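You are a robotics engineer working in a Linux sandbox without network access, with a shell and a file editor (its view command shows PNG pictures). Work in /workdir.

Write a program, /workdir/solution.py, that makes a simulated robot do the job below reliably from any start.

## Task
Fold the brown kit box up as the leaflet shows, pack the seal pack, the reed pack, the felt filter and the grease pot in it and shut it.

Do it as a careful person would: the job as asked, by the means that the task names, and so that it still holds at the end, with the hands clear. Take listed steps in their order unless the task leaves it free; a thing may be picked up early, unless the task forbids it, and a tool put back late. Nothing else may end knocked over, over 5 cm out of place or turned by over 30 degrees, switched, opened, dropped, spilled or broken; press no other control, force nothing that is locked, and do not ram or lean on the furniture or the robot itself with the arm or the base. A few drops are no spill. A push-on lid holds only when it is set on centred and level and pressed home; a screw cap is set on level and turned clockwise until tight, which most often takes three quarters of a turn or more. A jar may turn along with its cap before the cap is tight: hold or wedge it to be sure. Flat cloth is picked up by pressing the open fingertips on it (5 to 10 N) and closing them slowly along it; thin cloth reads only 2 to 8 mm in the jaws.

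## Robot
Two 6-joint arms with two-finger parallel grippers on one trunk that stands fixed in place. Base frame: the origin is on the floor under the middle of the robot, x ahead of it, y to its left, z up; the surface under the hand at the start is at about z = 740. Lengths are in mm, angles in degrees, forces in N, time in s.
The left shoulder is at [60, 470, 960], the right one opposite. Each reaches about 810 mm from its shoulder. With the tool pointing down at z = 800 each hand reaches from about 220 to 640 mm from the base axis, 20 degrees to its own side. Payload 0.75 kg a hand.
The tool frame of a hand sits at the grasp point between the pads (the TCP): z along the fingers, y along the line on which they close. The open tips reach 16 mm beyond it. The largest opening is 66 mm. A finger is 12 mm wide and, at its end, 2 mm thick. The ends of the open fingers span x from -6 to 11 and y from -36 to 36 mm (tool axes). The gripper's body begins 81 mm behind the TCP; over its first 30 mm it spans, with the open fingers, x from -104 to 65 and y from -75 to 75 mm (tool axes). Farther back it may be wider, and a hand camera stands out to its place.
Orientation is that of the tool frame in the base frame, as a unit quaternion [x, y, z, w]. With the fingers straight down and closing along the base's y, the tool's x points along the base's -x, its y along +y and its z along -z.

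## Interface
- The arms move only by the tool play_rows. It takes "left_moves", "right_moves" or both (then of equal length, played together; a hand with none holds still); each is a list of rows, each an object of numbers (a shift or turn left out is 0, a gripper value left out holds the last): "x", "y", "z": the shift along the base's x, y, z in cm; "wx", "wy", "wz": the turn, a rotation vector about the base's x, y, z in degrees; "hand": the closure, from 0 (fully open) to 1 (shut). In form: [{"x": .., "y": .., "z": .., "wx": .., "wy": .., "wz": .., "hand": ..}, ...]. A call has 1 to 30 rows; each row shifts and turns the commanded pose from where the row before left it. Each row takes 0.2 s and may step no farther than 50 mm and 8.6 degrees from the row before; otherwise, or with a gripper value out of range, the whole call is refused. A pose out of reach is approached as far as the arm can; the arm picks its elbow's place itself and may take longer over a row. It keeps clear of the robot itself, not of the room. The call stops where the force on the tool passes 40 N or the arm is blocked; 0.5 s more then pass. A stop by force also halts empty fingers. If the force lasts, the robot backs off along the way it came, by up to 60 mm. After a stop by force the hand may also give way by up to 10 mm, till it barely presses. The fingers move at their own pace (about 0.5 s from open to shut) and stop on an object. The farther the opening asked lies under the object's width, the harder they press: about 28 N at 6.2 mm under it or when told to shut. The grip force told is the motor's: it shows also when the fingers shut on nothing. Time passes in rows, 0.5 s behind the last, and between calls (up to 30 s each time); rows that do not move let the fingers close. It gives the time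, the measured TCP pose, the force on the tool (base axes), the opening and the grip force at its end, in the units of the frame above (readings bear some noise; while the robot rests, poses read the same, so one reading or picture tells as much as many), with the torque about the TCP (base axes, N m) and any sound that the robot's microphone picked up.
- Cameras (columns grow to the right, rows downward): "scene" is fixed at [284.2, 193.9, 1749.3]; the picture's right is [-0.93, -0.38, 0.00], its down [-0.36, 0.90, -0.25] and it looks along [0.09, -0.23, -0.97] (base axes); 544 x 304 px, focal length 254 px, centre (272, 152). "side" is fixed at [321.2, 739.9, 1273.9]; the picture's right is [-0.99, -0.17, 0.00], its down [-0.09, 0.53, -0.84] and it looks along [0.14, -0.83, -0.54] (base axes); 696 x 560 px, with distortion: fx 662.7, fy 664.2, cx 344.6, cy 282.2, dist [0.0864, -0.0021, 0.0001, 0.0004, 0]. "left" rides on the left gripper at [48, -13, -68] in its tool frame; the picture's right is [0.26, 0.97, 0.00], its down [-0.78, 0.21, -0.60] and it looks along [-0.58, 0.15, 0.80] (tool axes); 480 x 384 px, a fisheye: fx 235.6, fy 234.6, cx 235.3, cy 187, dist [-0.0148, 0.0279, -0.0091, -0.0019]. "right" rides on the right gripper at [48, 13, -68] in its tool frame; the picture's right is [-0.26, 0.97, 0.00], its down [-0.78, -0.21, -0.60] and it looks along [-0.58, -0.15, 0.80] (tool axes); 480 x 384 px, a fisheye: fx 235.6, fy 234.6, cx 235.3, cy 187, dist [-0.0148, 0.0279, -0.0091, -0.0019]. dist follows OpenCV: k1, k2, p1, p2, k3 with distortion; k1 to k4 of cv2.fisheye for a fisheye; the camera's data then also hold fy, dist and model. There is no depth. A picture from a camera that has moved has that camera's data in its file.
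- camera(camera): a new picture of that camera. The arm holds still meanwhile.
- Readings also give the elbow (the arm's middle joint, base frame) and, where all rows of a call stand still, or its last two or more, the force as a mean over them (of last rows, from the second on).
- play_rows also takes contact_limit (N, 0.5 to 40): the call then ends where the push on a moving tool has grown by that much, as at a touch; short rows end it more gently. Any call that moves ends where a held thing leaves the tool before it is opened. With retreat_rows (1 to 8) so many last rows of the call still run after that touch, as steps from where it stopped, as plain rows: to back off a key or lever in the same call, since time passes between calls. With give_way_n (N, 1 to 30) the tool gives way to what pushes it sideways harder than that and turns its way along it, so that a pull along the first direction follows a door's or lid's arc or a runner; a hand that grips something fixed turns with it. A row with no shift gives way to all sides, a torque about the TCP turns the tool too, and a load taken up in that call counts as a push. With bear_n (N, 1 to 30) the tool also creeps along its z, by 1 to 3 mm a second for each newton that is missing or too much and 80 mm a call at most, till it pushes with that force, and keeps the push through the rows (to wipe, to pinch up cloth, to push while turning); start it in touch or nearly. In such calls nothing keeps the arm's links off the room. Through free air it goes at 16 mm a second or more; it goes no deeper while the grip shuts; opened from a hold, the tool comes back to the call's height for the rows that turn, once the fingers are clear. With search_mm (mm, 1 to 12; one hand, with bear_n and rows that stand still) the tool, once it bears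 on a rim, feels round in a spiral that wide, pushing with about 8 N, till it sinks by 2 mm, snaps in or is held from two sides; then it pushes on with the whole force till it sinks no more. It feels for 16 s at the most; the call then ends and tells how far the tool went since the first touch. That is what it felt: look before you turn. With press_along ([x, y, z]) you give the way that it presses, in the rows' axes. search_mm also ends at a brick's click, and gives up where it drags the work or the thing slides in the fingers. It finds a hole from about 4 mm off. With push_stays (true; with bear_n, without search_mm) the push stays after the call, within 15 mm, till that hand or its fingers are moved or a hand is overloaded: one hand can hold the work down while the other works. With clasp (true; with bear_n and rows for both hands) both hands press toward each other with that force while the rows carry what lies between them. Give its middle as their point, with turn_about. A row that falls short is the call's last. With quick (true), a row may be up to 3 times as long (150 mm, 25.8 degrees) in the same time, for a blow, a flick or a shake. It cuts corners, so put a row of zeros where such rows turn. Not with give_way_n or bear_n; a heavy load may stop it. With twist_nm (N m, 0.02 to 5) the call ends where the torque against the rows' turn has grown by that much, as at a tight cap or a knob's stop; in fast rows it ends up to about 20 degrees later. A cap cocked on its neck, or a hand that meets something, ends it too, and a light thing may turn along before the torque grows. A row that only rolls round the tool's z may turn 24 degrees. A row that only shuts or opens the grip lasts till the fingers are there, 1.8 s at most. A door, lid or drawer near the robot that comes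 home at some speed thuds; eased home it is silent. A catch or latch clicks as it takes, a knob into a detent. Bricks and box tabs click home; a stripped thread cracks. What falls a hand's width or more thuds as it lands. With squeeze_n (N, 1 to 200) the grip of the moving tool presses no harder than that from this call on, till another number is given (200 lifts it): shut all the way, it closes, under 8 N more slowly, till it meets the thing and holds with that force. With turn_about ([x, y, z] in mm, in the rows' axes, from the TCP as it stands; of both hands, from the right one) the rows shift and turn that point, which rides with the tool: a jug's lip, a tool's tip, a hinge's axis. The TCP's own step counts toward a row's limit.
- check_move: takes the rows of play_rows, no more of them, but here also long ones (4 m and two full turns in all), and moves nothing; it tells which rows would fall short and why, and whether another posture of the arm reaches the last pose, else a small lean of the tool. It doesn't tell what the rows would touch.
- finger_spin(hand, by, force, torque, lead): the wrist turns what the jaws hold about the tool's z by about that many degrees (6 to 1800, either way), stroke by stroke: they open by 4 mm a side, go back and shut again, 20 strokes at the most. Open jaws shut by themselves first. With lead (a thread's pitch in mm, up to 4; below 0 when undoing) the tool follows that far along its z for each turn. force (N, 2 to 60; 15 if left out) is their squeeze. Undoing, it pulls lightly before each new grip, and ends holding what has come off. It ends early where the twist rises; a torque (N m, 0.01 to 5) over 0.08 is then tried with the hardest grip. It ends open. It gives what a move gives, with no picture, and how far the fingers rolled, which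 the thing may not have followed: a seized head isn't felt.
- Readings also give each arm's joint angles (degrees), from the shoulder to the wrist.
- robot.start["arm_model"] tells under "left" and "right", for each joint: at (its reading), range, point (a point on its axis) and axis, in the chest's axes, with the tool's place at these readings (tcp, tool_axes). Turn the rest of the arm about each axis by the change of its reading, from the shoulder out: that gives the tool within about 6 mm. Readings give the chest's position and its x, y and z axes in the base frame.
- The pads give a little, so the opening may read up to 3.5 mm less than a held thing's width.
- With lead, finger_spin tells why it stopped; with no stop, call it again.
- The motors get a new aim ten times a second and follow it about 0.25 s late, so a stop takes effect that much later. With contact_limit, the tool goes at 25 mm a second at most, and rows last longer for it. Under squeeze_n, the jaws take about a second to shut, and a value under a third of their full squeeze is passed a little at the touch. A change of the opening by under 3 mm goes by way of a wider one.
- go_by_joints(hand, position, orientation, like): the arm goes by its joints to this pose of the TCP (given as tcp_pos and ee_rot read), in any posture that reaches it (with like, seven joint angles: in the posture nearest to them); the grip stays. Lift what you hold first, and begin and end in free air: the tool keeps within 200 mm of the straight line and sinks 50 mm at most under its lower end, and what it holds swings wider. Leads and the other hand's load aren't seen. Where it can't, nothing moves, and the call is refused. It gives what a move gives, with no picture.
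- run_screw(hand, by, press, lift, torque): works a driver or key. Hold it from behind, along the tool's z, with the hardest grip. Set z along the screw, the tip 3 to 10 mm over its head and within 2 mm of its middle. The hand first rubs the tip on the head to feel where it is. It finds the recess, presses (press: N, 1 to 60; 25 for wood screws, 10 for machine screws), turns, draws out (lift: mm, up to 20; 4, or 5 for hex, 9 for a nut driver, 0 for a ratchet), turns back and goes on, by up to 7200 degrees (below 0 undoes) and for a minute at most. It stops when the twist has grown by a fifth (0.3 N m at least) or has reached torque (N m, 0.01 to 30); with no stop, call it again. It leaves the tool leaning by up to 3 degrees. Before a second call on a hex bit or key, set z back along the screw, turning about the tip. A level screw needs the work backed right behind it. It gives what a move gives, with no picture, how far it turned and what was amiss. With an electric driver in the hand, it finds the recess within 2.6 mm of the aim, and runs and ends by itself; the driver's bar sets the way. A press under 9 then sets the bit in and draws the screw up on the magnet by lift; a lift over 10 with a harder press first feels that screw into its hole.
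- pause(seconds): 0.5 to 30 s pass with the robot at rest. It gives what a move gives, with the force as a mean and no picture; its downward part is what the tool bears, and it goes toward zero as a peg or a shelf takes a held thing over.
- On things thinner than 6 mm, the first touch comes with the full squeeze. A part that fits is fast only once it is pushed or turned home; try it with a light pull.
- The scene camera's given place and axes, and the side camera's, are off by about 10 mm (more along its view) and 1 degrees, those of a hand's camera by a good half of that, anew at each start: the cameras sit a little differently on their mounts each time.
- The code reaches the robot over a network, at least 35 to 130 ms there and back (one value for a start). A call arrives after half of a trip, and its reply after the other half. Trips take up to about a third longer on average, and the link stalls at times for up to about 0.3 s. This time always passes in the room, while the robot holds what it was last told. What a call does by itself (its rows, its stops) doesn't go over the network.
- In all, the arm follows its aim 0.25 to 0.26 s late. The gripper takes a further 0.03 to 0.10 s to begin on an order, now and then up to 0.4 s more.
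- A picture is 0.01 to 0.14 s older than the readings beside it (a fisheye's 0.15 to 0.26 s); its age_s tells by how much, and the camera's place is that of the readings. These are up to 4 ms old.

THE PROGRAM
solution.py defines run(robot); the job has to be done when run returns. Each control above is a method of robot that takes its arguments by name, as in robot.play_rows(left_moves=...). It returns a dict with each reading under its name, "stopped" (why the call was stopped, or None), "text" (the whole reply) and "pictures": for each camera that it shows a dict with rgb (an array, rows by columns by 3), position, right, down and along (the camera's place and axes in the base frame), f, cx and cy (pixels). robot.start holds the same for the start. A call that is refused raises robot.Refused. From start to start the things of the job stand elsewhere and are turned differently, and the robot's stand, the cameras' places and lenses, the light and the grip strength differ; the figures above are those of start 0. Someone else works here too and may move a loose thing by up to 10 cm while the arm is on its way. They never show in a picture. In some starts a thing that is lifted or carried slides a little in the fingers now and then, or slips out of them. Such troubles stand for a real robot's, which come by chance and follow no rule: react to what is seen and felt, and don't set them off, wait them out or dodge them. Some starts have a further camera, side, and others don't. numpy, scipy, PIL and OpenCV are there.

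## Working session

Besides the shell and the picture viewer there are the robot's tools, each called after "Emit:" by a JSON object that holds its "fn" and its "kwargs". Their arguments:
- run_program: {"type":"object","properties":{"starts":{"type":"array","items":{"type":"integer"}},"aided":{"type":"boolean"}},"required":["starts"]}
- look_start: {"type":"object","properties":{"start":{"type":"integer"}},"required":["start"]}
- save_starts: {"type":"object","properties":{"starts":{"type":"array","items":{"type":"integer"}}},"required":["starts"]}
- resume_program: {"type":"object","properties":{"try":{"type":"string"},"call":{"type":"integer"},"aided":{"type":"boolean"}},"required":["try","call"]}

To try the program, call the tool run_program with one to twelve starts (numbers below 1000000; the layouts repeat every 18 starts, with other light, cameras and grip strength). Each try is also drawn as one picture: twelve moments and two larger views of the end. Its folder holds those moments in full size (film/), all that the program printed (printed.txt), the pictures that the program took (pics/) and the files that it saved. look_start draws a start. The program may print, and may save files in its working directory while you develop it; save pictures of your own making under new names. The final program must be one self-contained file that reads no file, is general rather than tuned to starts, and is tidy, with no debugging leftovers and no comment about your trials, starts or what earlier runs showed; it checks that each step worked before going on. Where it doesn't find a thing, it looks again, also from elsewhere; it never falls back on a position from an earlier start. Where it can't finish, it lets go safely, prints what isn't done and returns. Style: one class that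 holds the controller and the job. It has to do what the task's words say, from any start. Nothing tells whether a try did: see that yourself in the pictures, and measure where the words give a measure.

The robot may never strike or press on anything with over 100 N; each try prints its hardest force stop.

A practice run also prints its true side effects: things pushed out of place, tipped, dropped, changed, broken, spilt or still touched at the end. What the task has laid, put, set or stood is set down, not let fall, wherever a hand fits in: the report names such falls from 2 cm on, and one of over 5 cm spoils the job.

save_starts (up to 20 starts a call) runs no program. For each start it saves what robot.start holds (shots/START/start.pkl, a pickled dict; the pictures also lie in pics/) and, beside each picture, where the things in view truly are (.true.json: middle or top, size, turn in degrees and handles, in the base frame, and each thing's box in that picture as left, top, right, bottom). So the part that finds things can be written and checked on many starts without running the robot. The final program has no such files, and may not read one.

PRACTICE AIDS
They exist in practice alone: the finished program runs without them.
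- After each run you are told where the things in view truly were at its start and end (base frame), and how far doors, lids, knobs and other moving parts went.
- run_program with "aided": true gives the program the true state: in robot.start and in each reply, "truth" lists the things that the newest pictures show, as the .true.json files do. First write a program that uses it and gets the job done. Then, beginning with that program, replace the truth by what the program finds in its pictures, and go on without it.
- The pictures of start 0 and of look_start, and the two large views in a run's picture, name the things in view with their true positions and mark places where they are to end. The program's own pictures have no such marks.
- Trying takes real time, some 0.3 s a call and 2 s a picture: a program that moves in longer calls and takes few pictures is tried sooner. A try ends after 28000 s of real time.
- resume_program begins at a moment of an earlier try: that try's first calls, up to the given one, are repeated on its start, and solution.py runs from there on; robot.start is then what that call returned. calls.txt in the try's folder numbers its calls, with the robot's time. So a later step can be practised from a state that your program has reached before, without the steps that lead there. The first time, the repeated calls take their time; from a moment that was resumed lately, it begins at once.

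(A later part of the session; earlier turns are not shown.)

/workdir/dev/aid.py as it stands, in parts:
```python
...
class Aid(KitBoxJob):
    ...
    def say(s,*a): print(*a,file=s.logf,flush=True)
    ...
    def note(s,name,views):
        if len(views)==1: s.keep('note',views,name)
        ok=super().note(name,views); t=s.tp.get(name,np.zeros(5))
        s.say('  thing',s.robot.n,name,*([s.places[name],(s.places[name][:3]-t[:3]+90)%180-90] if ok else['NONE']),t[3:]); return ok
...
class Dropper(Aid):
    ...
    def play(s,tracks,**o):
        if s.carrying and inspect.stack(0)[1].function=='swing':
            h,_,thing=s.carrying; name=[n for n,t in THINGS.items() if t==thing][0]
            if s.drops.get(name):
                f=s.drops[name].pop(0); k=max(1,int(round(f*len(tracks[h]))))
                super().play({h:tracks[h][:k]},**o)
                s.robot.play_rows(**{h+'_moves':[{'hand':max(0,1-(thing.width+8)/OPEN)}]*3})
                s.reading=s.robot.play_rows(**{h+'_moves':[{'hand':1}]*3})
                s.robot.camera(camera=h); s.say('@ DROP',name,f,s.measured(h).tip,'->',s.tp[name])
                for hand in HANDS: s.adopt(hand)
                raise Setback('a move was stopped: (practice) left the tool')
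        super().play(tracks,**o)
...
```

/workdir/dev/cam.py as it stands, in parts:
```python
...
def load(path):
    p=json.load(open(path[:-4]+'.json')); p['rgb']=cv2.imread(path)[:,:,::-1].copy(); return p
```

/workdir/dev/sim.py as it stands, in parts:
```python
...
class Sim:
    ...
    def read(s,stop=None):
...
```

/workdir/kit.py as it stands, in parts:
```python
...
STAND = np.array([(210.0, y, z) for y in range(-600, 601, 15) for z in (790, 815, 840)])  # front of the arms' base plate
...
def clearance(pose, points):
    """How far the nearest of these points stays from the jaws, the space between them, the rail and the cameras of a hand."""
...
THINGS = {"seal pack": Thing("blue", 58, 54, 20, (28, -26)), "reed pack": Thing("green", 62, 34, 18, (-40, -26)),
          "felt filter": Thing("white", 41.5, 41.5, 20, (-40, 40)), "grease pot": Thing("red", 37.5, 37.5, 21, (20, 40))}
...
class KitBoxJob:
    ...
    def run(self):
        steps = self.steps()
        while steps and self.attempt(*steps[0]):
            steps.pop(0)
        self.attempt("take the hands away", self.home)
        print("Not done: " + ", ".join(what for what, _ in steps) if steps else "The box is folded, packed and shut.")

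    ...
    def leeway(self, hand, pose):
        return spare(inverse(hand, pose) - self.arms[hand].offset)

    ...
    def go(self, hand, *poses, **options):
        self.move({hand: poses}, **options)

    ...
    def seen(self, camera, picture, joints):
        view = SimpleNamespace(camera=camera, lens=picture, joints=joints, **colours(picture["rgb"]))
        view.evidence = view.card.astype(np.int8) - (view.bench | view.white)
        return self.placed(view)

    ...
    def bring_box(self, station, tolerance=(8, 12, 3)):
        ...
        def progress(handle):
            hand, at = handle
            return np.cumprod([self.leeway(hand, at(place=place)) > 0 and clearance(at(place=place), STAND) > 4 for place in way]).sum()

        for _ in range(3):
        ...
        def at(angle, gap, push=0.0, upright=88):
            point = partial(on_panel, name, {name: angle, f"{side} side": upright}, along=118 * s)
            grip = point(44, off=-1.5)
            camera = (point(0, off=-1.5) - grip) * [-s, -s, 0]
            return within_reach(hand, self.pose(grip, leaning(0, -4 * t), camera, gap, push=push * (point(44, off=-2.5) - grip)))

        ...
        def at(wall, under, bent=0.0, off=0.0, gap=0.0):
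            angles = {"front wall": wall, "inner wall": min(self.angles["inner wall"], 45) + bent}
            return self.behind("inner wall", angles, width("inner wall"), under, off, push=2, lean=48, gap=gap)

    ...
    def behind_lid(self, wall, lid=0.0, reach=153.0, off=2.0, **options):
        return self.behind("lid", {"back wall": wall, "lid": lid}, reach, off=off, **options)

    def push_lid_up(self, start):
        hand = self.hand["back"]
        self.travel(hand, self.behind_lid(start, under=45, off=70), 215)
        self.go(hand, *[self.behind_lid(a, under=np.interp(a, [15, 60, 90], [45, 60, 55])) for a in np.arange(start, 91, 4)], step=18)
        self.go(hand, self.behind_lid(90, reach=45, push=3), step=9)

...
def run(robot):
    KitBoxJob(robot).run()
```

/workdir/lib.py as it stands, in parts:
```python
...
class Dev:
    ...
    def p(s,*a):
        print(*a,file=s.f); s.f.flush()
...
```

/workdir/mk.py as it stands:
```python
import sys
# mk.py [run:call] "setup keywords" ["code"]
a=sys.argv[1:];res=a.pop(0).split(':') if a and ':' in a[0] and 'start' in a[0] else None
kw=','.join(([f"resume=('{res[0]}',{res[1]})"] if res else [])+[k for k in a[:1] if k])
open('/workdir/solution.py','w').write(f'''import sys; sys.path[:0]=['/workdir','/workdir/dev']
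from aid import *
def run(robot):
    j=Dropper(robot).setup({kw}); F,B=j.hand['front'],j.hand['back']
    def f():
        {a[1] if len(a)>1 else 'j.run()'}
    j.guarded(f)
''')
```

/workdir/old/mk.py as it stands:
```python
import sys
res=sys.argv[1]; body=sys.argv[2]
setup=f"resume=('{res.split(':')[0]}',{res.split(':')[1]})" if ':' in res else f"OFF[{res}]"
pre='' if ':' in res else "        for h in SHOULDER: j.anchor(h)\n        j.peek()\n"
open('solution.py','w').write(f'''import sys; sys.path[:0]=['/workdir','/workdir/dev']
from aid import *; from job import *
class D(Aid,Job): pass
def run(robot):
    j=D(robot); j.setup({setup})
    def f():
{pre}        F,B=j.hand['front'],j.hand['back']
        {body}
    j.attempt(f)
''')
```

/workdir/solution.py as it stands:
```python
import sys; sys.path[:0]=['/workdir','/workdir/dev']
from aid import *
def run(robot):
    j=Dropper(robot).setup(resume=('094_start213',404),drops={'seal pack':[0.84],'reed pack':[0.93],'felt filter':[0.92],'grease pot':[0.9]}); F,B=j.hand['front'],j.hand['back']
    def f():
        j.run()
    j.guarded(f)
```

```bash
cd /workdir && cat > tmp/ctx13/n.py <<'E'
import sys,pickle,glob; sys.path[:0]=['/workdir','/workdir/dev']
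from aid import *
from multiprocessing import Pool
def one(d):
    kind,st,vs,name=d
    j=object.__new__(KitBoxJob); j.__dict__.update(st); j.places={}
    views=[j.seen(c,{**l,'rgb':cv2.imdecode(l['rgb'],1)},q) for n,c,l,q in vs]
    ok=j.note(name,views); t=st['tp'][name]
    if ok and (j.places[name][3]>0 or t[3]>20): return f'{vs[0][0]} {name} {j.places[name]} err {j.places[name][:2]-t[:2]} true z,tilt {t[3:]}'
for r in sys.argv[1:]:
    D=[d for d in pickle.load(open(f'runs/{r}/data.pkl','rb')) if d[0]=='note'][:60]
    with Pool(4) as p: print(r,len(D),*[x for x in p.map(one,D) if x][:14],sep='\n')
E
python3 tmp/ctx13/n.py 104_start213 103_start213 102_start213; awk 'length>132{print FILENAME":"FNR": "length}' kit.py
```

```text
104_start213
60
542 reed pack [388. -13.   4.   0.] err [ 17. -13.] true z,tilt [32.  0.]
548 reed pack [378.   7.   0.  20.] err [7. 7.] true z,tilt [32.  0.]
556 reed pack [388.   2.   4.   0.] err [17.  2.] true z,tilt [32.  0.]
560 reed pack [379.   8.   0.  20.] err [8. 8.] true z,tilt [32.  0.]
564 reed pack [387.5   1.    1.    0. ] err [16.5  1. ] true z,tilt [32.  0.]
568 reed pack [379.   8.  -1.  20.] err [8. 8.] true z,tilt [32.  0.]
572 reed pack [388.   2.   2.   0.] err [17.  2.] true z,tilt [32.  0.]
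576 reed pack [379.    7.5   0.   20. ] err [8.  7.5] true z,tilt [32.  0.]
580 reed pack [387.   1.   1.   0.] err [16.  1.] true z,tilt [32.  0.]
584 reed pack [378.    7.5   0.   20. ] err [7.  7.5] true z,tilt [32.  0.]
588 reed pack [387.5   0.5   0.    0. ] err [16.5  0.5] true z,tilt [32.  0.]
592 reed pack [379.   8.   0.  20.] err [8. 8.] true z,tilt [32.  0.]
596 reed pack [388.   1.   3.   0.] err [17.  1.] true z,tilt [32.  0.]
600 reed pack [379.   8.   0.  20.] err [8. 8.] true z,tilt [32.  0.]
103_start213
60
542 reed pack [402.  19.  24.   0.] err [13. -6.] true z,tilt [25. 27.]
546 reed pack [397.  34.  -3.   0.] err [8. 9.] true z,tilt [25. 27.]
549 reed pack [397.  34.  -4.   0.] err [8. 9.] true z,tilt [25. 27.]
552 reed pack [397.  36.  -6.   0.] err [ 8. 11.] true z,tilt [25. 27.]
102_start213
60
kit.py:836: 136
kit.py:1094: 134
```

```bash
cd /workdir && python3 - <<'E'
s=open('kit.py').read()
def r(a,b):
    global s
    assert s.count(a)==1,a
    s=s.replace(a,b)
r('''            return np.cumprod([self.leeway(hand, at(place=place)) > 0 and clearance(at(place=place), STAND) > 4 for place in way]).sum()
''','''            poses = [at(place=place) for place in way]
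            return np.cumprod([self.leeway(hand, pose) > 0 and clearance(pose, STAND) > 4 for pose in poses]).sum()
''')
r('''        self.go(hand, *[self.behind_lid(a, under=np.interp(a, [15, 60, 90], [45, 60, 55])) for a in np.arange(start, 91, 4)], step=18)
''','''        arc = [self.behind_lid(a, under=np.interp(a, [15, 60, 90], [45, 60, 55])) for a in np.arange(start, 91, 4)]
        self.go(hand, *arc, step=18)
''')
open('kit.py','w').write(s)
a=open('dev/aid.py').read()
a=a.replace("if s.drops.get(name):","if s.stepno<13: name='room'\n            if s.drops.get(name):").replace("'->',s.tp[name])","'->',s.tp.get(name))")
a+='''    def at_random(s):
        g=np.random.default_rng(int(s.robot.start['pictures']['scene']['rgb'].sum()))
        s.drops={n:[round(min(1,g.choice([g.uniform(.2,.8),g.uniform(.75,1.1)])),2)] for n in THINGS}; s.drops['room']=[0.5]; s.say('@ plan',s.drops); s.run()
'''
open('dev/aid.py','w').write(a)
E
cp kit.py tmp/ctx13/kit9.py; python3 mk.py "" "j.at_random()"
```

```text
(no output)
```

Emit:
{"fn": "run_program", "kwargs": {"starts": [330,331,332,333,334,335,336,337], "aided": true}}

```text
start 330: the program ran to its end; ended at 1897 s after 862 calls; force stops 0; side effects: reed pack was let fall 4 cm into its place; picture: runs/105_start330/film.png
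truly, at the start (base frame, mm): brown kit box middle [435.0, 17.0, 741.0], turned -9.0 degrees; seal pack middle [593.0, 388.0, 750.0], turned 161.0 degrees; brown kit box inside top [436.0, 19.0, 743.0], turned -9.0 degrees; reed pack middle [331.0, 405.0, 749.0], turned 2.0 degrees; felt filter middle [650.0, -237.0, 750.0], turned 83.0 degrees; grease pot middle [589.0, -352.0, 750.0], turned -14.0 degrees; brown kit box inner wall middle [410.0, -149.0, 741.0], turned to -0.0 degrees (shut 90.0, open 0.0); brown kit box wall top middle [415.0, -120.0, 741.0], turned to -0.0 degrees (shut 90.0, open 0.0); brown kit box front wall middle [419.0, -90.0, 741.0], turned to -0.0 degrees (shut 90.0, open 0.0); brown kit box left front ear middle [303.0, -72.0, 741.0], turned to -0.0 degrees (shut 90.0, open 0.0); brown kit box right front ear middle [536.0, -107.0, 741.0], turned to -0.0 degrees (shut 90.0, open 0.0); brown kit box left side middle [319.0, 35.0, 741.0], turned to 0.0 degrees (shut 90.0, open 0.0); brown kit box left lid wing middle [361.0, 245.0, 741.0], turned to 0.0 degrees (shut 90.0, open 0.0); brown kit box left back ear middle [335.0, 141.0, 741.0], turned to 0.0 degrees (shut 90.0, open 0.0); brown kit box lid middle [467.0, 226.0, 741.0], turned to 0.0 degrees (shut 90.0, open 0.0); brown kit box right side middle [552.0, -1.0, 741.0], turned to 0.0 degrees (shut 90.0, open 0.0)
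truly, at the end (base frame, mm): brown kit box middle [369.0, 0.0, 741.0], turned -90.0 degrees; seal pack middle [340.0, 28.0, 753.0], turned -179.0 degrees; brown kit box inside top [370.0, 0.0, 743.0], turned -90.0 degrees; reed pack middle [341.0, -40.0, 752.0], turned 0.0 degrees; felt filter middle [578.0, -315.0, 759.0], turned 102.0 degrees; grease pot middle [589.0, -352.0, 750.0], turned -14.0 degrees; brown kit box right lid wing middle [546.0, -83.0, 836.0], turned to 100.1 degrees (shut 90.0, open 0.0); brown kit box right back ear middle [448.0, -61.0, 767.0], turned to 87.5 degrees (shut 90.0, open 0.0); brown kit box right side middle [369.0, -91.0, 768.0], turned to 91.1 degrees (shut 90.0, open 0.0); brown kit box lid middle [555.0, 1.0, 818.0], turned to -0.6 degrees (shut 90.0, open 0.0); brown kit box lid flap middle [611.0, 1.0, 885.0], turned to 67.7 degrees (shut 90.0, open 0.0); brown kit box back wall middle [472.0, 0.0, 757.0], turned to 36.7 degrees (shut 90.0, open 0.0); brown kit box right front ear middle [290.0, -62.0, 767.0], turned to 89.6 degrees (shut 90.0, open 0.0); brown kit box left lid wing middle [545.0, 86.0, 837.0], turned to 93.6 degrees (shut 90.0, open 0.0); brown kit box left back ear middle [448.0, 62.0, 768.0], turned to 87.1 degrees (shut 90.0, open 0.0); brown kit box wall top middle [290.0, 0.0, 794.0], turned to 93.1 degrees (shut 90.0, open 0.0)
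truly, parts that move: brown kit box inner wall turns from 90 (shut) to 0 (open) degrees: -0 at the start, -0 to 112.1 on the way, 86.1 at the end; brown kit box wall top turns from 90 (shut) to 0 (open) degrees: -0 at the start, -0 to 96.9 on the way, 93.1 at the end; brown kit box front wall turns from 90 (shut) to 0 (open) degrees: -0 at the start, -0 to 90.6 on the way, 89.5 at the end; brown kit box left front ear turns from 90 (shut) to 0 (open) degrees: -0 at the start, -53.8 to 145.2 on the way, 89.6 at the end; brown kit box right front ear turns from 90 (shut) to 0 (open) degrees: -0 at the start, -64.6 to 145.6 on the way, 89.6 at the end; brown kit box left side turns from 90 (shut) to 0 (open) degrees: 0 at the start, 0 to 153.4 on the way, 90.8 at the end; brown kit box left lid wing turns from 90 (shut) to 0 (open) degrees: 0 at the start, 0 to 161.5 on the way, 93.6 at the end; brown kit box left back ear turns from 90 (shut) to 0 (open) degrees: 0 at the start, -53.8 to 144.9 on the way, 87.1 at the end

start 331: the program ran to its end; ended at 2526 s after 1247 calls; force stops 0; side effects: seal pack was let fall 4 cm into its place; picture: runs/105_start331/film.png
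truly, at the start (base frame, mm): brown kit box middle [435.0, -75.0, 741.0], turned 10.0 degrees; seal pack middle [565.0, 282.0, 750.0], turned 82.0 degrees; brown kit box inside top [434.0, -73.0, 743.0], turned 10.0 degrees; reed pack middle [446.0, 356.0, 749.0], turned -64.0 degrees; felt filter middle [305.0, -371.0, 750.0], turned -73.0 degrees; grease pot middle [277.0, -254.0, 750.0], turned -39.0 degrees; brown kit box left lid wing middle [290.0, 117.0, 741.0], turned to 0.0 degrees (shut 90.0, open 0.0); brown kit box lid middle [396.0, 133.0, 741.0], turned to 0.0 degrees (shut 90.0, open 0.0); brown kit box back wall middle [415.0, 32.0, 741.0], turned to -0.0 degrees (shut 90.0, open 0.0); brown kit box left back ear middle [299.0, 9.0, 741.0], turned to 0.0 degrees (shut 90.0, open 0.0); brown kit box lid flap middle [379.0, 230.0, 741.0], turned to 0.0 degrees (shut 90.0, open 0.0); brown kit box right lid wing middle [502.0, 156.0, 741.0], turned to 0.0 degrees (shut 90.0, open 0.0); brown kit box right back ear middle [531.0, 52.0, 741.0], turned to 0.0 degrees (shut 90.0, open 0.0); brown kit box left front ear middle [338.0, -202.0, 741.0], turned to -0.0 degrees (shut 90.0, open 0.0); brown kit box left side middle [319.0, -96.0, 741.0], turned to 0.0 degrees (shut 90.0, open 0.0); brown kit box wall top middle [460.0, -211.0, 741.0], turned to -0.0 degrees (shut 90.0, open 0.0)
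truly, at the end (base frame, mm): brown kit box middle [375.0, -2.0, 741.0], turned -90.0 degrees; seal pack middle [397.0, 128.0, 767.0], turned 7.0 degrees; brown kit box inside top [377.0, -2.0, 743.0], turned -90.0 degrees; reed pack middle [510.0, 424.0, 749.0], turned -65.0 degrees; felt filter middle [305.0, -371.0, 750.0], turned -73.0 degrees; grease pot middle [355.0, -457.0, 750.0], turned -41.0 degrees; brown kit box left lid wing middle [550.0, 84.0, 838.0], turned to 93.2 degrees (shut 90.0, open 0.0); brown kit box left side middle [375.0, 88.0, 768.0], turned to 91.2 degrees (shut 90.0, open 0.0); brown kit box left back ear middle [454.0, 59.0, 767.0], turned to 87.7 degrees (shut 90.0, open 0.0); brown kit box left front ear middle [297.0, 59.0, 767.0], turned to 89.6 degrees (shut 90.0, open 0.0); brown kit box lid middle [560.0, -2.0, 820.0], turned to -0.6 degrees (shut 90.0, open 0.0); brown kit box lid flap middle [616.0, -2.0, 887.0], turned to 67.7 degrees (shut 90.0, open 0.0); brown kit box back wall middle [478.0, -2.0, 758.0], turned to 37.4 degrees (shut 90.0, open 0.0); brown kit box wall top middle [297.0, -3.0, 794.0], turned to 93.2 degrees (shut 90.0, open 0.0); brown kit box inner wall middle [300.0, -3.0, 768.0], turned to 86.1 degrees (shut 90.0, open 0.0); brown kit box front wall middle [293.0, -3.0, 768.0], turned to 89.5 degrees (shut 90.0, open 0.0)
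truly, parts that move: brown kit box left lid wing turns from 90 (shut) to 0 (open) degrees: 0 at the start, 0 to 159.3 on the way, 93.2 at the end; brown kit box lid turns from 90 (shut) to 0 (open) degrees: 0 at the start, -0.8 to 7.2 on the way, -0.6 at the end; brown kit box back wall turns from 90 (shut) to 0 (open) degrees: -0 at the start, -0.1 to 88.5 on the way, 37.4 at the end; brown kit box left back ear turns from 90 (shut) to 0 (open) degrees: 0 at the start, -48.4 to 146.8 on the way, 87.7 at the end; brown kit box lid flap turns from 90 (shut) to 0 (open) degrees: 0 at the start, 0 to 126.7 on the way, 67.7 at the end; brown kit box right lid wing turns from 90 (shut) to 0 (open) degrees: 0 at the start, 0 to 163 on the way, 97.4 at the end; brown kit box right back ear turns from 90 (shut) to 0 (open) degrees: 0 at the start, -69 to 142.7 on the way, 86.3 at the end; brown kit box left front ear turns from 90 (shut) to 0 (open) degrees: -0 at the start, -48.5 to 143 on the way, 89.6 at the end

start 332: the program ran to its end; ended at 1753 s after 800 calls; force stops 1, the hardest at 40 N; side effects: none; picture: runs/105_start332/film.png
truly, at the start (base frame, mm): brown kit box middle [449.0, -10.0, 741.0], turned -5.0 degrees; seal pack middle [693.0, 309.0, 750.0], turned 128.0 degrees; brown kit box inside top [450.0, -9.0, 743.0], turned -5.0 degrees; reed pack middle [278.0, 417.0, 749.0], turned 49.0 degrees; felt filter middle [444.0, -274.0, 750.0], turned 49.0 degrees; grease pot middle [439.0, -389.0, 750.0], turned 123.0 degrees; brown kit box lid middle [469.0, 200.0, 741.0], turned to 0.0 degrees (shut 90.0, open 0.0); brown kit box lid flap middle [478.0, 298.0, 741.0], turned to 0.0 degrees (shut 90.0, open 0.0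); brown kit box left lid wing middle [363.0, 214.0, 741.0], turned to 0.0 degrees (shut 90.0, open 0.0); brown kit box inner wall middle [434.0, -177.0, 741.0], turned to -0.0 degrees (shut 90.0, open 0.0); brown kit box wall top middle [436.0, -148.0, 741.0], turned to -0.0 degrees (shut 90.0, open 0.0); brown kit box front wall middle [439.0, -118.0, 741.0], turned to -0.0 degrees (shut 90.0, open 0.0); brown kit box left front ear middle [322.0, -106.0, 741.0], turned to -0.0 degrees (shut 90.0, open 0.0); brown kit box back wall middle [460.0, 98.0, 741.0], turned to -0.0 degrees (shut 90.0, open 0.0); brown kit box right lid wing middle [576.0, 193.0, 741.0], turned to 0.0 degrees (shut 90.0, open 0.0); brown kit box left back ear middle [342.0, 108.0, 741.0], turned to 0.0 degrees (shut 90.0, open 0.0)
truly, at the end (base frame, mm): brown kit box middle [434.0, -65.0, 741.0], turned 0.0 degrees; seal pack middle [405.0, -92.0, 753.0], turned -89.0 degrees; brown kit box inside top [434.0, -63.0, 743.0], turned 0.0 degrees; reed pack middle [475.0, -92.0, 752.0], turned 90.0 degrees; felt filter middle [475.0, -22.0, 753.0], turned 142.0 degrees; grease pot middle [415.0, -24.0, 753.0], turned -144.0 degrees; brown kit box wall top middle [434.0, -143.0, 794.0], turned to 93.2 degrees (shut 90.0, open 0.0); brown kit box left front ear middle [372.0, -143.0, 768.0], turned to 89.6 degrees (shut 90.0, open 0.0); brown kit box front wall middle [434.0, -147.0, 768.0], turned to 89.5 degrees (shut 90.0, open 0.0); brown kit box inner wall middle [434.0, -140.0, 768.0], turned to 86.0 degrees (shut 90.0, open 0.0); brown kit box lid flap middle [434.0, -135.0, 773.0], turned to 87.4 degrees (shut 90.0, open 0.0); brown kit box right front ear middle [496.0, -143.0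, 768.0], turned to 89.6 degrees (shut 90.0, open 0.0)
truly, parts that move: brown kit box lid turns from 90 (shut) to 0 (open) degrees: 0 at the start, -1.2 to 92.3 on the way, 92.3 at the end; brown kit box lid flap turns from 90 (shut) to 0 (open) degrees: 0 at the start, 0 to 125.4 on the way, 87.4 at the end; brown kit box left lid wing turns from 90 (shut) to 0 (open) degrees: 0 at the start, 0 to 160.1 on the way, 93.2 at the end; brown kit box inner wall turns from 90 (shut) to 0 (open) degrees: -0 at the start, -0 to 110.3 on the way, 86 at the end; brown kit box wall top turns from 90 (shut) to 0 (open) degrees: -0 at the start, -0 to 97 on the way, 93.2 at the end; brown kit box front wall turns from 90 (shut) to 0 (open) degrees: -0 at the start, -0.2 to 90.5 on the way, 89.5 at the end; brown kit box left front ear turns from 90 (shut) to 0 (open) degrees: -0 at the start, -61.8 to 141.4 on the way, 89.6 at the end; brown kit box back wall turns from 90 (shut) to 0 (open) degrees: -0 at the start, -1.7 to 90.5 on the way, 87.6 at the end

start 333: the program ran to its end; ended at 1627 s after 745 calls; force stops 0; side effects: none; picture: runs/105_start333/film.png
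truly, at the start (base frame, mm): brown kit box middle [457.0, -41.0, 741.0], turned -4.0 degrees; seal pack middle [570.0, 359.0, 750.0], turned 47.0 degrees; brown kit box inside top [457.0, -39.0, 743.0], turned -4.0 degrees; reed pack middle [418.0, 416.0, 749.0], turned -150.0 degrees; felt filter middle [558.0, -342.0, 750.0], turned 20.0 degrees; grease pot middle [337.0, -329.0, 750.0], turned 101.0 degrees; brown kit box left back ear middle [346.0, 74.0, 741.0], turned to 0.0 degrees (shut 90.0, open 0.0); brown kit box left lid wing middle [364.0, 180.0, 741.0], turned to 0.0 degrees (shut 90.0, open 0.0); brown kit box back wall middle [464.0, 67.0, 741.0], turned to -0.0 degrees (shut 90.0, open 0.0); brown kit box lid middle [471.0, 170.0, 741.0], turned to 0.0 degrees (shut 90.0, open 0.0); brown kit box left side middle [339.0, -33.0, 741.0], turned to 0.0 degrees (shut 90.0, open 0.0); brown kit box left front ear middle [332.0, -141.0, 741.0], turned to -0.0 degrees (shut 90.0, open 0.0); brown kit box inner wall middle [446.0, -208.0, 741.0], turned to -0.0 degrees (shut 90.0, open 0.0); brown kit box wall top middle [448.0, -179.0, 741.0], turned to -0.0 degrees (shut 90.0, open 0.0); brown kit box front wall middle [450.0, -149.0, 741.0], turned to -0.0 degrees (shut 90.0, open 0.0); brown kit box lid flap middle [477.0, 268.0, 741.0], turned to 0.0 degrees (shut 90.0, open 0.0)
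truly, at the end (base frame, mm): brown kit box middle [438.0, -66.0, 741.0], turned -1.0 degrees; seal pack middle [411.0, -92.0, 753.0], turned 89.0 degrees; brown kit box inside top [438.0, -65.0, 743.0], turned -1.0 degrees; reed pack middle [478.0, -94.0, 752.0], turned -91.0 degrees; felt filter middle [478.0, -25.0, 753.0], turned -166.0 degrees; grease pot middle [416.0, -25.0, 753.0], turned -28.0 degrees; brown kit box wall top middle [437.0, -145.0, 794.0], turned to 93.9 degrees (shut 90.0, open 0.0); brown kit box left front ear middle [376.0, -144.0, 767.0], turned to 89.6 degrees (shut 90.0, open 0.0); brown kit box front wall middle [437.0, -148.0, 768.0], turned to 89.5 degrees (shut 90.0, open 0.0); brown kit box inner wall middle [437.0, -141.0, 768.0], turned to 85.3 degrees (shut 90.0, open 0.0); brown kit box lid flap middle [438.0, -137.0, 773.0], turned to 87.6 degrees (shut 90.0, open 0.0); brown kit box right front ear middle [500.0, -146.0, 768.0], turned to 89.6 degrees (shut 90.0, open 0.0)
truly, parts that move: brown kit box left back ear turns from 90 (shut) to 0 (open) degrees: 0 at the start, -49.3 to 147.3 on the way, 89.5 at the end; brown kit box left lid wing turns from 90 (shut) to 0 (open) degrees: 0 at the start, 0 to 161.4 on the way, 93.5 at the end; brown kit box back wall turns from 90 (shut) to 0 (open) degrees: -0 at the start, -0.1 to 90.5 on the way, 87.6 at the end; brown kit box lid turns from 90 (shut) to 0 (open) degrees: 0 at the start, -0.8 to 92.1 on the way, 92.1 at the end; brown kit box left side turns from 90 (shut) to 0 (open) degrees: 0 at the start, 0 to 152.1 on the way, 91.2 at the end; brown kit box left front ear turns from 90 (shut) to 0 (open) degrees: -0 at the start, -49.3 to 143.6 on the way, 89.6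 at the end; brown kit box inner wall turns from 90 (shut) to 0 (open) degrees: -0 at the start, -0 to 110.3 on the way, 85.3 at the end; brown kit box wall top turns from 90 (shut) to 0 (open) degrees: -0 at the start, -0.9 to 96.6 on the way, 93.9 at the end

start 334: the program ran to its end; ended at 1604 s after 721 calls; force stops 0; side effects: none; picture: runs/105_start334/film.png
truly, at the start (base frame, mm): brown kit box middle [428.0, -29.0, 741.0], turned 24.0 degrees; seal pack middle [417.0, 460.0, 750.0], turned 147.0 degrees; brown kit box inside top [428.0, -28.0, 743.0], turned 24.0 degrees; reed pack middle [291.0, 384.0, 749.0], turned -127.0 degrees; felt filter middle [620.0, -365.0, 750.0], turned -68.0 degrees; grease pot middle [550.0, -355.0, 750.0], turned -17.0 degrees; brown kit box left side middle [321.0, -78.0, 741.0], turned to 0.0 degrees (shut 90.0, open 0.0); brown kit box left front ear middle [365.0, -176.0, 741.0], turned to -0.0 degrees (shut 90.0, open 0.0); brown kit box lid middle [342.0, 163.0, 741.0], turned to 0.0 degrees (shut 90.0, open 0.0); brown kit box left lid wing middle [243.0, 123.0, 741.0], turned to 0.0 degrees (shut 90.0, open 0.0); brown kit box front wall middle [473.0, -128.0, 741.0], turned to -0.0 degrees (shut 90.0, open 0.0); brown kit box back wall middle [384.0, 69.0, 741.0], turned to -0.0 degrees (shut 90.0, open 0.0); brown kit box wall top middle [485.0, -155.0, 741.0], turned to -0.0 degrees (shut 90.0, open 0.0); brown kit box lid flap middle [302.0, 253.0, 741.0], turned to 0.0 degrees (shut 90.0, open 0.0); brown kit box left back ear middle [277.0, 21.0, 741.0], turned to 0.0 degrees (shut 90.0, open 0.0); brown kit box right lid wing middle [439.0, 210.0, 741.0], turned to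 0.0 degrees (shut 90.0, open 0.0)
truly, at the end (base frame, mm): brown kit box middle [439.0, -61.0, 741.0], turned 0.0 degrees; seal pack middle [411.0, -87.0, 753.0], turned -90.0 degrees; brown kit box inside top [439.0, -60.0, 743.0], turned 0.0 degrees; reed pack middle [480.0, -87.0, 752.0], turned -90.0 degrees; felt filter middle [478.0, -20.0, 753.0], turned 19.0 degrees; grease pot middle [420.0, -23.0, 753.0], turned 74.0 degrees; brown kit box wall top middle [439.0, -140.0, 794.0], turned to 91.8 degrees (shut 90.0, open 0.0); brown kit box left front ear middle [376.0, -140.0, 768.0], turned to 89.6 degrees (shut 90.0, open 0.0); brown kit box front wall middle [439.0, -143.0, 768.0], turned to 89.5 degrees (shut 90.0, open 0.0); brown kit box inner wall middle [439.0, -136.0, 768.0], turned to 87.4 degrees (shut 90.0, open 0.0); brown kit box lid flap middle [439.0, -132.0, 773.0], turned to 87.4 degrees (shut 90.0, open 0.0); brown kit box right front ear middle [501.0, -140.0, 768.0], turned to 89.6 degrees (shut 90.0, open 0.0)
truly, parts that move: brown kit box left side turns from 90 (shut) to 0 (open) degrees: 0 at the start, 0 to 157 on the way, 89.4 at the end; brown kit box left front ear turns from 90 (shut) to 0 (open) degrees: -0 at the start, -65.7 to 144.3 on the way, 89.6 at the end; brown kit box lid turns from 90 (shut) to 0 (open) degrees: 0 at the start, -0.8 to 92.3 on the way, 92.3 at the end; brown kit box left lid wing turns from 90 (shut) to 0 (open) degrees: 0 at the start, 0 to 163.1 on the way, 94.1 at the end; brown kit box front wall turns from 90 (shut) to 0 (open) degrees: -0 at the start, -0.9 to 90.8 on the way, 89.5 at the end; brown kit box back wall turns from 90 (shut) to 0 (open) degrees: -0 at the start, -0.3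 to 90.6 on the way, 87.6 at the end; brown kit box wall top turns from 90 (shut) to 0 (open) degrees: -0 at the start, -0 to 97 on the way, 91.8 at the end; brown kit box lid flap turns from 90 (shut) to 0 (open) degrees: 0 at the start, 0 to 128.3 on the way, 87.4 at the end

start 335: the program ran to its end; ended at 1388 s after 599 calls; force stops 0; side effects: reed pack was let fall 3 cm into its place; picture: runs/105_start335/film.png
truly, at the start (base frame, mm): brown kit box middle [434.0, -36.0, 741.0], turned -4.0 degrees; seal pack middle [582.0, 464.0, 750.0], turned 66.0 degrees; brown kit box inside top [434.0, -34.0, 743.0], turned -4.0 degrees; reed pack middle [444.0, 372.0, 749.0], turned -78.0 degrees; felt filter middle [494.0, -325.0, 750.0], turned -32.0 degrees; grease pot middle [707.0, -245.0, 750.0], turned -163.0 degrees; brown kit box left lid wing middle [343.0, 186.0, 741.0], turned to 0.0 degrees (shut 90.0, open 0.0); brown kit box lid middle [450.0, 175.0, 741.0], turned to 0.0 degrees (shut 90.0, open 0.0); brown kit box left back ear middle [324.0, 81.0, 741.0], turned to 0.0 degrees (shut 90.0, open 0.0); brown kit box back wall middle [442.0, 72.0, 741.0], turned to -0.0 degrees (shut 90.0, open 0.0); brown kit box lid flap middle [457.0, 273.0, 741.0], turned to 0.0 degrees (shut 90.0, open 0.0); brown kit box left front ear middle [308.0, -134.0, 741.0], turned to -0.0 degrees (shut 90.0, open 0.0); brown kit box front wall middle [425.0, -144.0, 741.0], turned to -0.0 degrees (shut 90.0, open 0.0); brown kit box left side middle [316.0, -27.0, 741.0], turned to 0.0 degrees (shut 90.0, open 0.0); brown kit box wall top middle [423.0, -174.0, 741.0], turned to -0.0 degrees (shut 90.0, open 0.0); brown kit box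 right lid wing middle [557.0, 170.0, 741.0], turned to 0.0 degrees (shut 90.0, open 0.0)
truly, at the end (base frame, mm): brown kit box middle [379.0, 3.0, 741.0], turned -88.0 degrees; seal pack middle [353.0, 31.0, 753.0], turned 2.0 degrees; brown kit box inside top [381.0, 3.0, 743.0], turned -88.0 degrees; reed pack middle [374.0, 26.0, 772.0], turned -9.0 degrees; felt filter middle [494.0, -325.0, 750.0], turned -32.0 degrees; grease pot middle [588.0, -375.0, 750.0], turned 167.0 degrees; brown kit box left side middle [376.0, 94.0, 768.0], turned to 90.1 degrees (shut 90.0, open 0.0); brown kit box left lid wing middle [553.0, 94.0, 837.0], turned to 93.5 degrees (shut 90.0, open 0.0); brown kit box left back ear middle [457.0, 67.0, 768.0], turned to 86.8 degrees (shut 90.0, open 0.0); brown kit box left front ear middle [299.0, 62.0, 768.0], turned to 89.6 degrees (shut 90.0, open 0.0); brown kit box wall top middle [300.0, 0.0, 794.0], turned to 93.1 degrees (shut 90.0, open 0.0); brown kit box inner wall middle [304.0, 0.0, 768.0], turned to 86.1 degrees (shut 90.0, open 0.0); brown kit box front wall middle [297.0, 0.0, 768.0], turned to 89.5 degrees (shut 90.0, open 0.0); brown kit box back wall middle [482.0, 6.0, 757.0], turned to 36.7 degrees (shut 90.0, open 0.0); brown kit box lid middle [565.0, 8.0, 818.0], turned to -0.6 degrees (shut 90.0, open 0.0); brown kit box lid flap middle [621.0, 10.0, 885.0], turned to 67.2 degrees (shut 90.0, open 0.0)
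truly, parts that move: brown kit box left lid wing turns from 90 (shut) to 0 (open) degrees: 0 at the start, 0 to 159.9 on the way, 93.5 at the end; brown kit box lid turns from 90 (shut) to 0 (open) degrees: 0 at the start, -0.8 to 7.2 on the way, -0.6 at the end; brown kit box left back ear turns from 90 (shut) to 0 (open) degrees: 0 at the start, -49.1 to 146.1 on the way, 86.8 at the end; brown kit box back wall turns from 90 (shut) to 0 (open) degrees: -0 at the start, -0.2 to 87.7 on the way, 36.7 at the end; brown kit box lid flap turns from 90 (shut) to 0 (open) degrees: 0 at the start, 0 to 126.2 on the way, 67.2 at the end; brown kit box left front ear turns from 90 (shut) to 0 (open) degrees: -0 at the start, -49.2 to 143.1 on the way, 89.6 at the end; brown kit box front wall turns from 90 (shut) to 0 (open) degrees: -0 at the start, -0.1 to 90.8 on the way, 89.5 at the end; brown kit box left side turns from 90 (shut) to 0 (open) degrees: 0 at the start, 0 to 152 on the way, 90.1 at the end

start 336: the program ran to its end; ended at 1370 s after 623 calls; force stops 0; side effects: kit filter was dropped, not set down; felt filter was let fall 6 cm into its place; picture: runs/105_start336/film.png
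truly, at the start (base frame, mm): brown kit box middle [409.0, -28.0, 741.0], turned -171.0 degrees; seal pack middle [495.0, 354.0, 750.0], turned -125.0 degrees; brown kit box inside top [409.0, -30.0, 743.0], turned -171.0 degrees; reed pack middle [653.0, 356.0, 749.0], turned -38.0 degrees; felt filter middle [459.0, -431.0, 750.0], turned 19.0 degrees; grease pot middle [387.0, -447.0, 750.0], turned -8.0 degrees; brown kit box inner wall middle [383.0, 137.0, 741.0], turned to -0.0 degrees (shut 90.0, open 0.0); brown kit box wall top middle [388.0, 108.0, 741.0], turned to -0.0 degrees (shut 90.0, open 0.0); brown kit box front wall middle [392.0, 79.0, 741.0], turned to -0.0 degrees (shut 90.0, open 0.0); brown kit box right front ear middle [276.0, 59.0, 741.0], turned to -0.0 degrees (shut 90.0, open 0.0); brown kit box right side middle [292.0, -47.0, 741.0], turned to 0.0 degrees (shut 90.0, open 0.0); brown kit box left front ear middle [509.0, 96.0, 741.0], turned to -0.0 degrees (shut 90.0, open 0.0); brown kit box right back ear middle [309.0, -153.0, 741.0], turned to 0.0 degrees (shut 90.0, open 0.0); brown kit box right lid wing middle [337.0, -257.0, 741.0], turned to 0.0 degrees (shut 90.0, open 0.0); brown kit box back wall middle [426.0, -135.0, 741.0], turned to -0.0 degrees (shut 90.0, open 0.0); brown kit box left side middle [526.0, -10.0, 741.0], turned to 0.0 degrees (shut 90.0, open 0.0)
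truly, at the end (base frame, mm): brown kit box middle [380.0, 3.0, 741.0], turned -91.0 degrees; seal pack middle [353.0, 33.0, 753.0], turned 178.0 degrees; brown kit box inside top [381.0, 3.0, 743.0], turned -91.0 degrees; reed pack middle [353.0, -35.0, 752.0], turned 179.0 degrees; felt filter middle [433.0, -129.0, 750.0], turned -19.0 degrees; grease pot middle [387.0, -447.0, 750.0], turned -8.0 degrees; brown kit box right side middle [378.0, -88.0, 768.0], turned to 89.6 degrees (shut 90.0, open 0.0); brown kit box right lid wing middle [553.0, -86.0, 839.0], turned to 93.0 degrees (shut 90.0, open 0.0); brown kit box right back ear middle [458.0, -60.0, 768.0], turned to 87.2 degrees (shut 90.0, open 0.0); brown kit box right front ear middle [300.0, -58.0, 768.0], turned to 89.6 degrees (shut 90.0, open 0.0); brown kit box wall top middle [301.0, 5.0, 794.0], turned to 92.5 degrees (shut 90.0, open 0.0); brown kit box inner wall middle [305.0, 5.0, 768.0], turned to 86.8 degrees (shut 90.0, open 0.0); brown kit box front wall middle [298.0, 5.0, 768.0], turned to 89.5 degrees (shut 90.0, open 0.0); brown kit box lid middle [564.0, 0.0, 821.0], turned to -0.4 degrees (shut 90.0, open 0.0); brown kit box back wall middle [482.0, 2.0, 758.0], turned to 37.9 degrees (shut 90.0, open 0.0); brown kit box lid flap middle [619.0, -1.0, 888.0], turned to 66.9 degrees (shut 90.0, open 0.0)
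truly, parts that move: brown kit box inner wall turns from 90 (shut) to 0 (open) degrees: -0 at the start, -0 to 106.9 on the way, 86.8 at the end; brown kit box wall top turns from 90 (shut) to 0 (open) degrees: -0 at the start, -0 to 96.6 on the way, 92.5 at the end; brown kit box front wall turns from 90 (shut) to 0 (open) degrees: -0 at the start, -0.1 to 91 on the way, 89.5 at the end; brown kit box right front ear turns from 90 (shut) to 0 (open) degrees: -0 at the start, -50.8 to 143 on the way, 89.6 at the end; brown kit box right side turns from 90 (shut) to 0 (open) degrees: 0 at the start, 0 to 152.5 on the way, 89.6 at the end; brown kit box left front ear turns from 90 (shut) to 0 (open) degrees: -0 at the start, -63.2 to 143.4 on the way, 89.6 at the end; brown kit box right back ear turns from 90 (shut) to 0 (open) degrees: 0 at the start, -50.7 to 146.4 on the way, 87.2 at the end; brown kit box right lid wing turns from 90 (shut) to 0 (open) degrees: 0 at the start, 0 to 161.7 on the way, 93 at the end

start 337: the program ran to its end; ended at 2049 s after 1018 calls; force stops 0; side effects: grease pot was let fall 5 cm into its place; picture: runs/105_start337/film.png
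truly, at the start (base frame, mm): brown kit box middle [422.0, -21.0, 741.0], turned 10.0 degrees; seal pack middle [563.0, 314.0, 750.0], turned 174.0 degrees; brown kit box inside top [422.0, -19.0, 743.0], turned 10.0 degrees; reed pack middle [351.0, 366.0, 749.0], turned 168.0 degrees; felt filter middle [306.0, -240.0, 750.0], turned -142.0 degrees; grease pot middle [504.0, -272.0, 750.0], turned -160.0 degrees; brown kit box left front ear middle [325.0, -147.0, 741.0], turned to -0.0 degrees (shut 90.0, open 0.0); brown kit box wall top middle [446.0, -157.0, 741.0], turned to -0.0 degrees (shut 90.0, open 0.0); brown kit box front wall middle [441.0, -127.0, 741.0], turned to -0.0 degrees (shut 90.0, open 0.0); brown kit box inner wall middle [451.0, -186.0, 741.0], turned to -0.0 degrees (shut 90.0, open 0.0); brown kit box left side middle [306.0, -41.0, 741.0], turned to 0.0 degrees (shut 90.0, open 0.0); brown kit box right front ear middle [557.0, -106.0, 741.0], turned to -0.0 degrees (shut 90.0, open 0.0); brown kit box right side middle [538.0, 0.0, 741.0], turned to 0.0 degrees (shut 90.0, open 0.0); brown kit box left lid wing middle [279.0, 172.0, 741.0], turned to 0.0 degrees (shut 90.0, open 0.0); brown kit box left back ear middle [287.0, 65.0, 741.0], turned to 0.0 degrees (shut 90.0, open 0.0); brown kit box back wall middle [403.0, 86.0, 741.0], turned to -0.0 degrees (shut 90.0, open 0.0)
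truly, at the end (base frame, mm): brown kit box middle [376.0, -3.0, 741.0], turned -90.0 degrees; seal pack middle [349.0, 24.0, 753.0], turned -180.0 degrees; brown kit box inside top [378.0, -3.0, 743.0], turned -90.0 degrees; reed pack middle [349.0, -43.0, 752.0], turned -179.0 degrees; felt filter middle [416.0, -45.0, 753.0], turned -145.0 degrees; grease pot middle [409.0, 31.0, 762.0], turned -33.0 degrees; brown kit box left lid wing middle [552.0, 82.0, 838.0], turned to 94.3 degrees (shut 90.0, open 0.0); blue packs bin middle [830.0, 670.0, 785.0], turned -88.0 degrees; brown kit box right side middle [376.0, -95.0, 768.0], turned to 90.0 degrees (shut 90.0, open 0.0); brown kit box left back ear middle [455.0, 58.0, 767.0], turned to 88.3 degrees (shut 90.0, open 0.0)
truly, parts that move: brown kit box left front ear turns from 90 (shut) to 0 (open) degrees: -0 at the start, -50.4 to 143.3 on the way, 89.6 at the end; brown kit box wall top turns from 90 (shut) to 0 (open) degrees: -0 at the start, -0.8 to 97 on the way, 93.3 at the end; brown kit box front wall turns from 90 (shut) to 0 (open) degrees: -0 at the start, -0.1 to 90.7 on the way, 89.5 at the end; brown kit box inner wall turns from 90 (shut) to 0 (open) degrees: -0 at the start, -0 to 110.2 on the way, 85.9 at the end; brown kit box left side turns from 90 (shut) to 0 (open) degrees: 0 at the start, 0 to 152.4 on the way, 91.2 at the end; brown kit box right front ear turns from 90 (shut) to 0 (open) degrees: -0 at the start, -70.2 to 142.7 on the way, 89.6 at the end; brown kit box right side turns from 90 (shut) to 0 (open) degrees: 0 at the start, 0 to 158.3 on the way, 90 at the end; brown kit box left lid wing turns from 90 (shut) to 0 (open) degrees: 0 at the start, 0 to 163.5 on the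 way, 94.3 at the end
```

```bash
cd /workdir; for s in 330 331 332 333 334 335 336 337; do echo "== $s"; ./S 105 $s 'DROP|PRINT|CRASH|LOST' 130 | grep -vE 'slipped out|practice' | sed 's/@ PRINT Trying to//; s/\[[^]]*\] ->//' | uniq -c | sed 's/^ *//' | head -14; done
```

```text
== 330
1 @ DROP room 0.5  None
1  make room on the bench: the felt filter does not keep its place
1 @ DROP seal pack 0.45  [482 224 169 10 0]
1 @ DROP reed pack 1  [348 -41 0 12 0]
5  pack the felt filter: the felt filter does not keep its place
1 @ CRASH /dev/aid.py", line 115, in at_random
== 331
1 @ DROP room 0.5  None
1 @ DROP seal pack 0.74  [397 128 7 27 90]
4  pack the seal pack: the seal pack does not keep its place
1 @ CRASH /dev/aid.py", line 115, in at_random
== 332
1 @ DROP room 0.5  None
1  roll the front wall in: a move was stopped: FORCE left
1  roll the front wall in: the box has been moved
1 @ DROP seal pack 0.3  [518 282 143 10 0]
1 @ DROP reed pack 1  [356 -41 2 12 0]
1 @ DROP felt filter 1  [422 -36 53 13 0]
1 @ DROP grease pot 0.56  [ 455 -183 126 10 0]
1 @ PRINT The box is folded, packed and shut.
== 333
1 @ DROP room 0.5  None
1 @ DROP seal pack 0.29  [514 271 35 10 0]
1 @ DROP reed pack 0.49  [ 395 216 -164 9 0]
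1 @ DROP felt filter 0.75  [ 477 -111 26 10 0]
1 @ DROP grease pot 0.63  [ 328 -114 -50 10 0]
1 @ PRINT The box is folded, packed and shut.
== 334
1  turn in the near back ear: the left arm cannot reach
1 @ DROP seal pack 0.97  [ 362 50 -180 13 0]
1 @ DROP reed pack 1.0  [ 361 -34 -180 12 0]
1 @ DROP felt filter 0.64  [ 496 -154 -70 10 0]
1 @ DROP grease pot 0.39  [ 507 -202 -17 10 0]
1 @ PRINT The box is folded, packed and shut.
== 335
1 @ DROP room 0.5  None
1 @ DROP seal pack 0.77  [390 124 2 10 0]
1 @ DROP reed pack 0.88  [374 26 -9 32 0]
4  pack the reed pack: no hand can get at the reed pack
1 @ CRASH /dev/aid.py", line 115, in at_random
== 336
1 @ DROP room 0.5  None
1 @ DROP seal pack 0.87  [ 392 19 -176 13 180]
1 @ DROP reed pack 0.31  [559 232 -81 9 0]
1 @ DROP felt filter 0.83  [ 433 -129 -19 10 180]
4  pack the felt filter: no hand can get at the felt filter
1 @ CRASH /dev/aid.py", line 115, in at_random
== 337
1 @ DROP room 0.5  None
1 @ DROP seal pack 0.75  [415 152 178 10 180]
1 @ DROP reed pack 0.22  [352 299 171 9 0]
1 @ DROP felt filter 0.43  [ 384 -240 -144 10 0]
1 @ DROP grease pot 0.83  [409 31 -33 22 86]
4  pack the grease pot: the grease pot is not to be seen
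1 @ CRASH /dev/aid.py", line 115, in at_random
```

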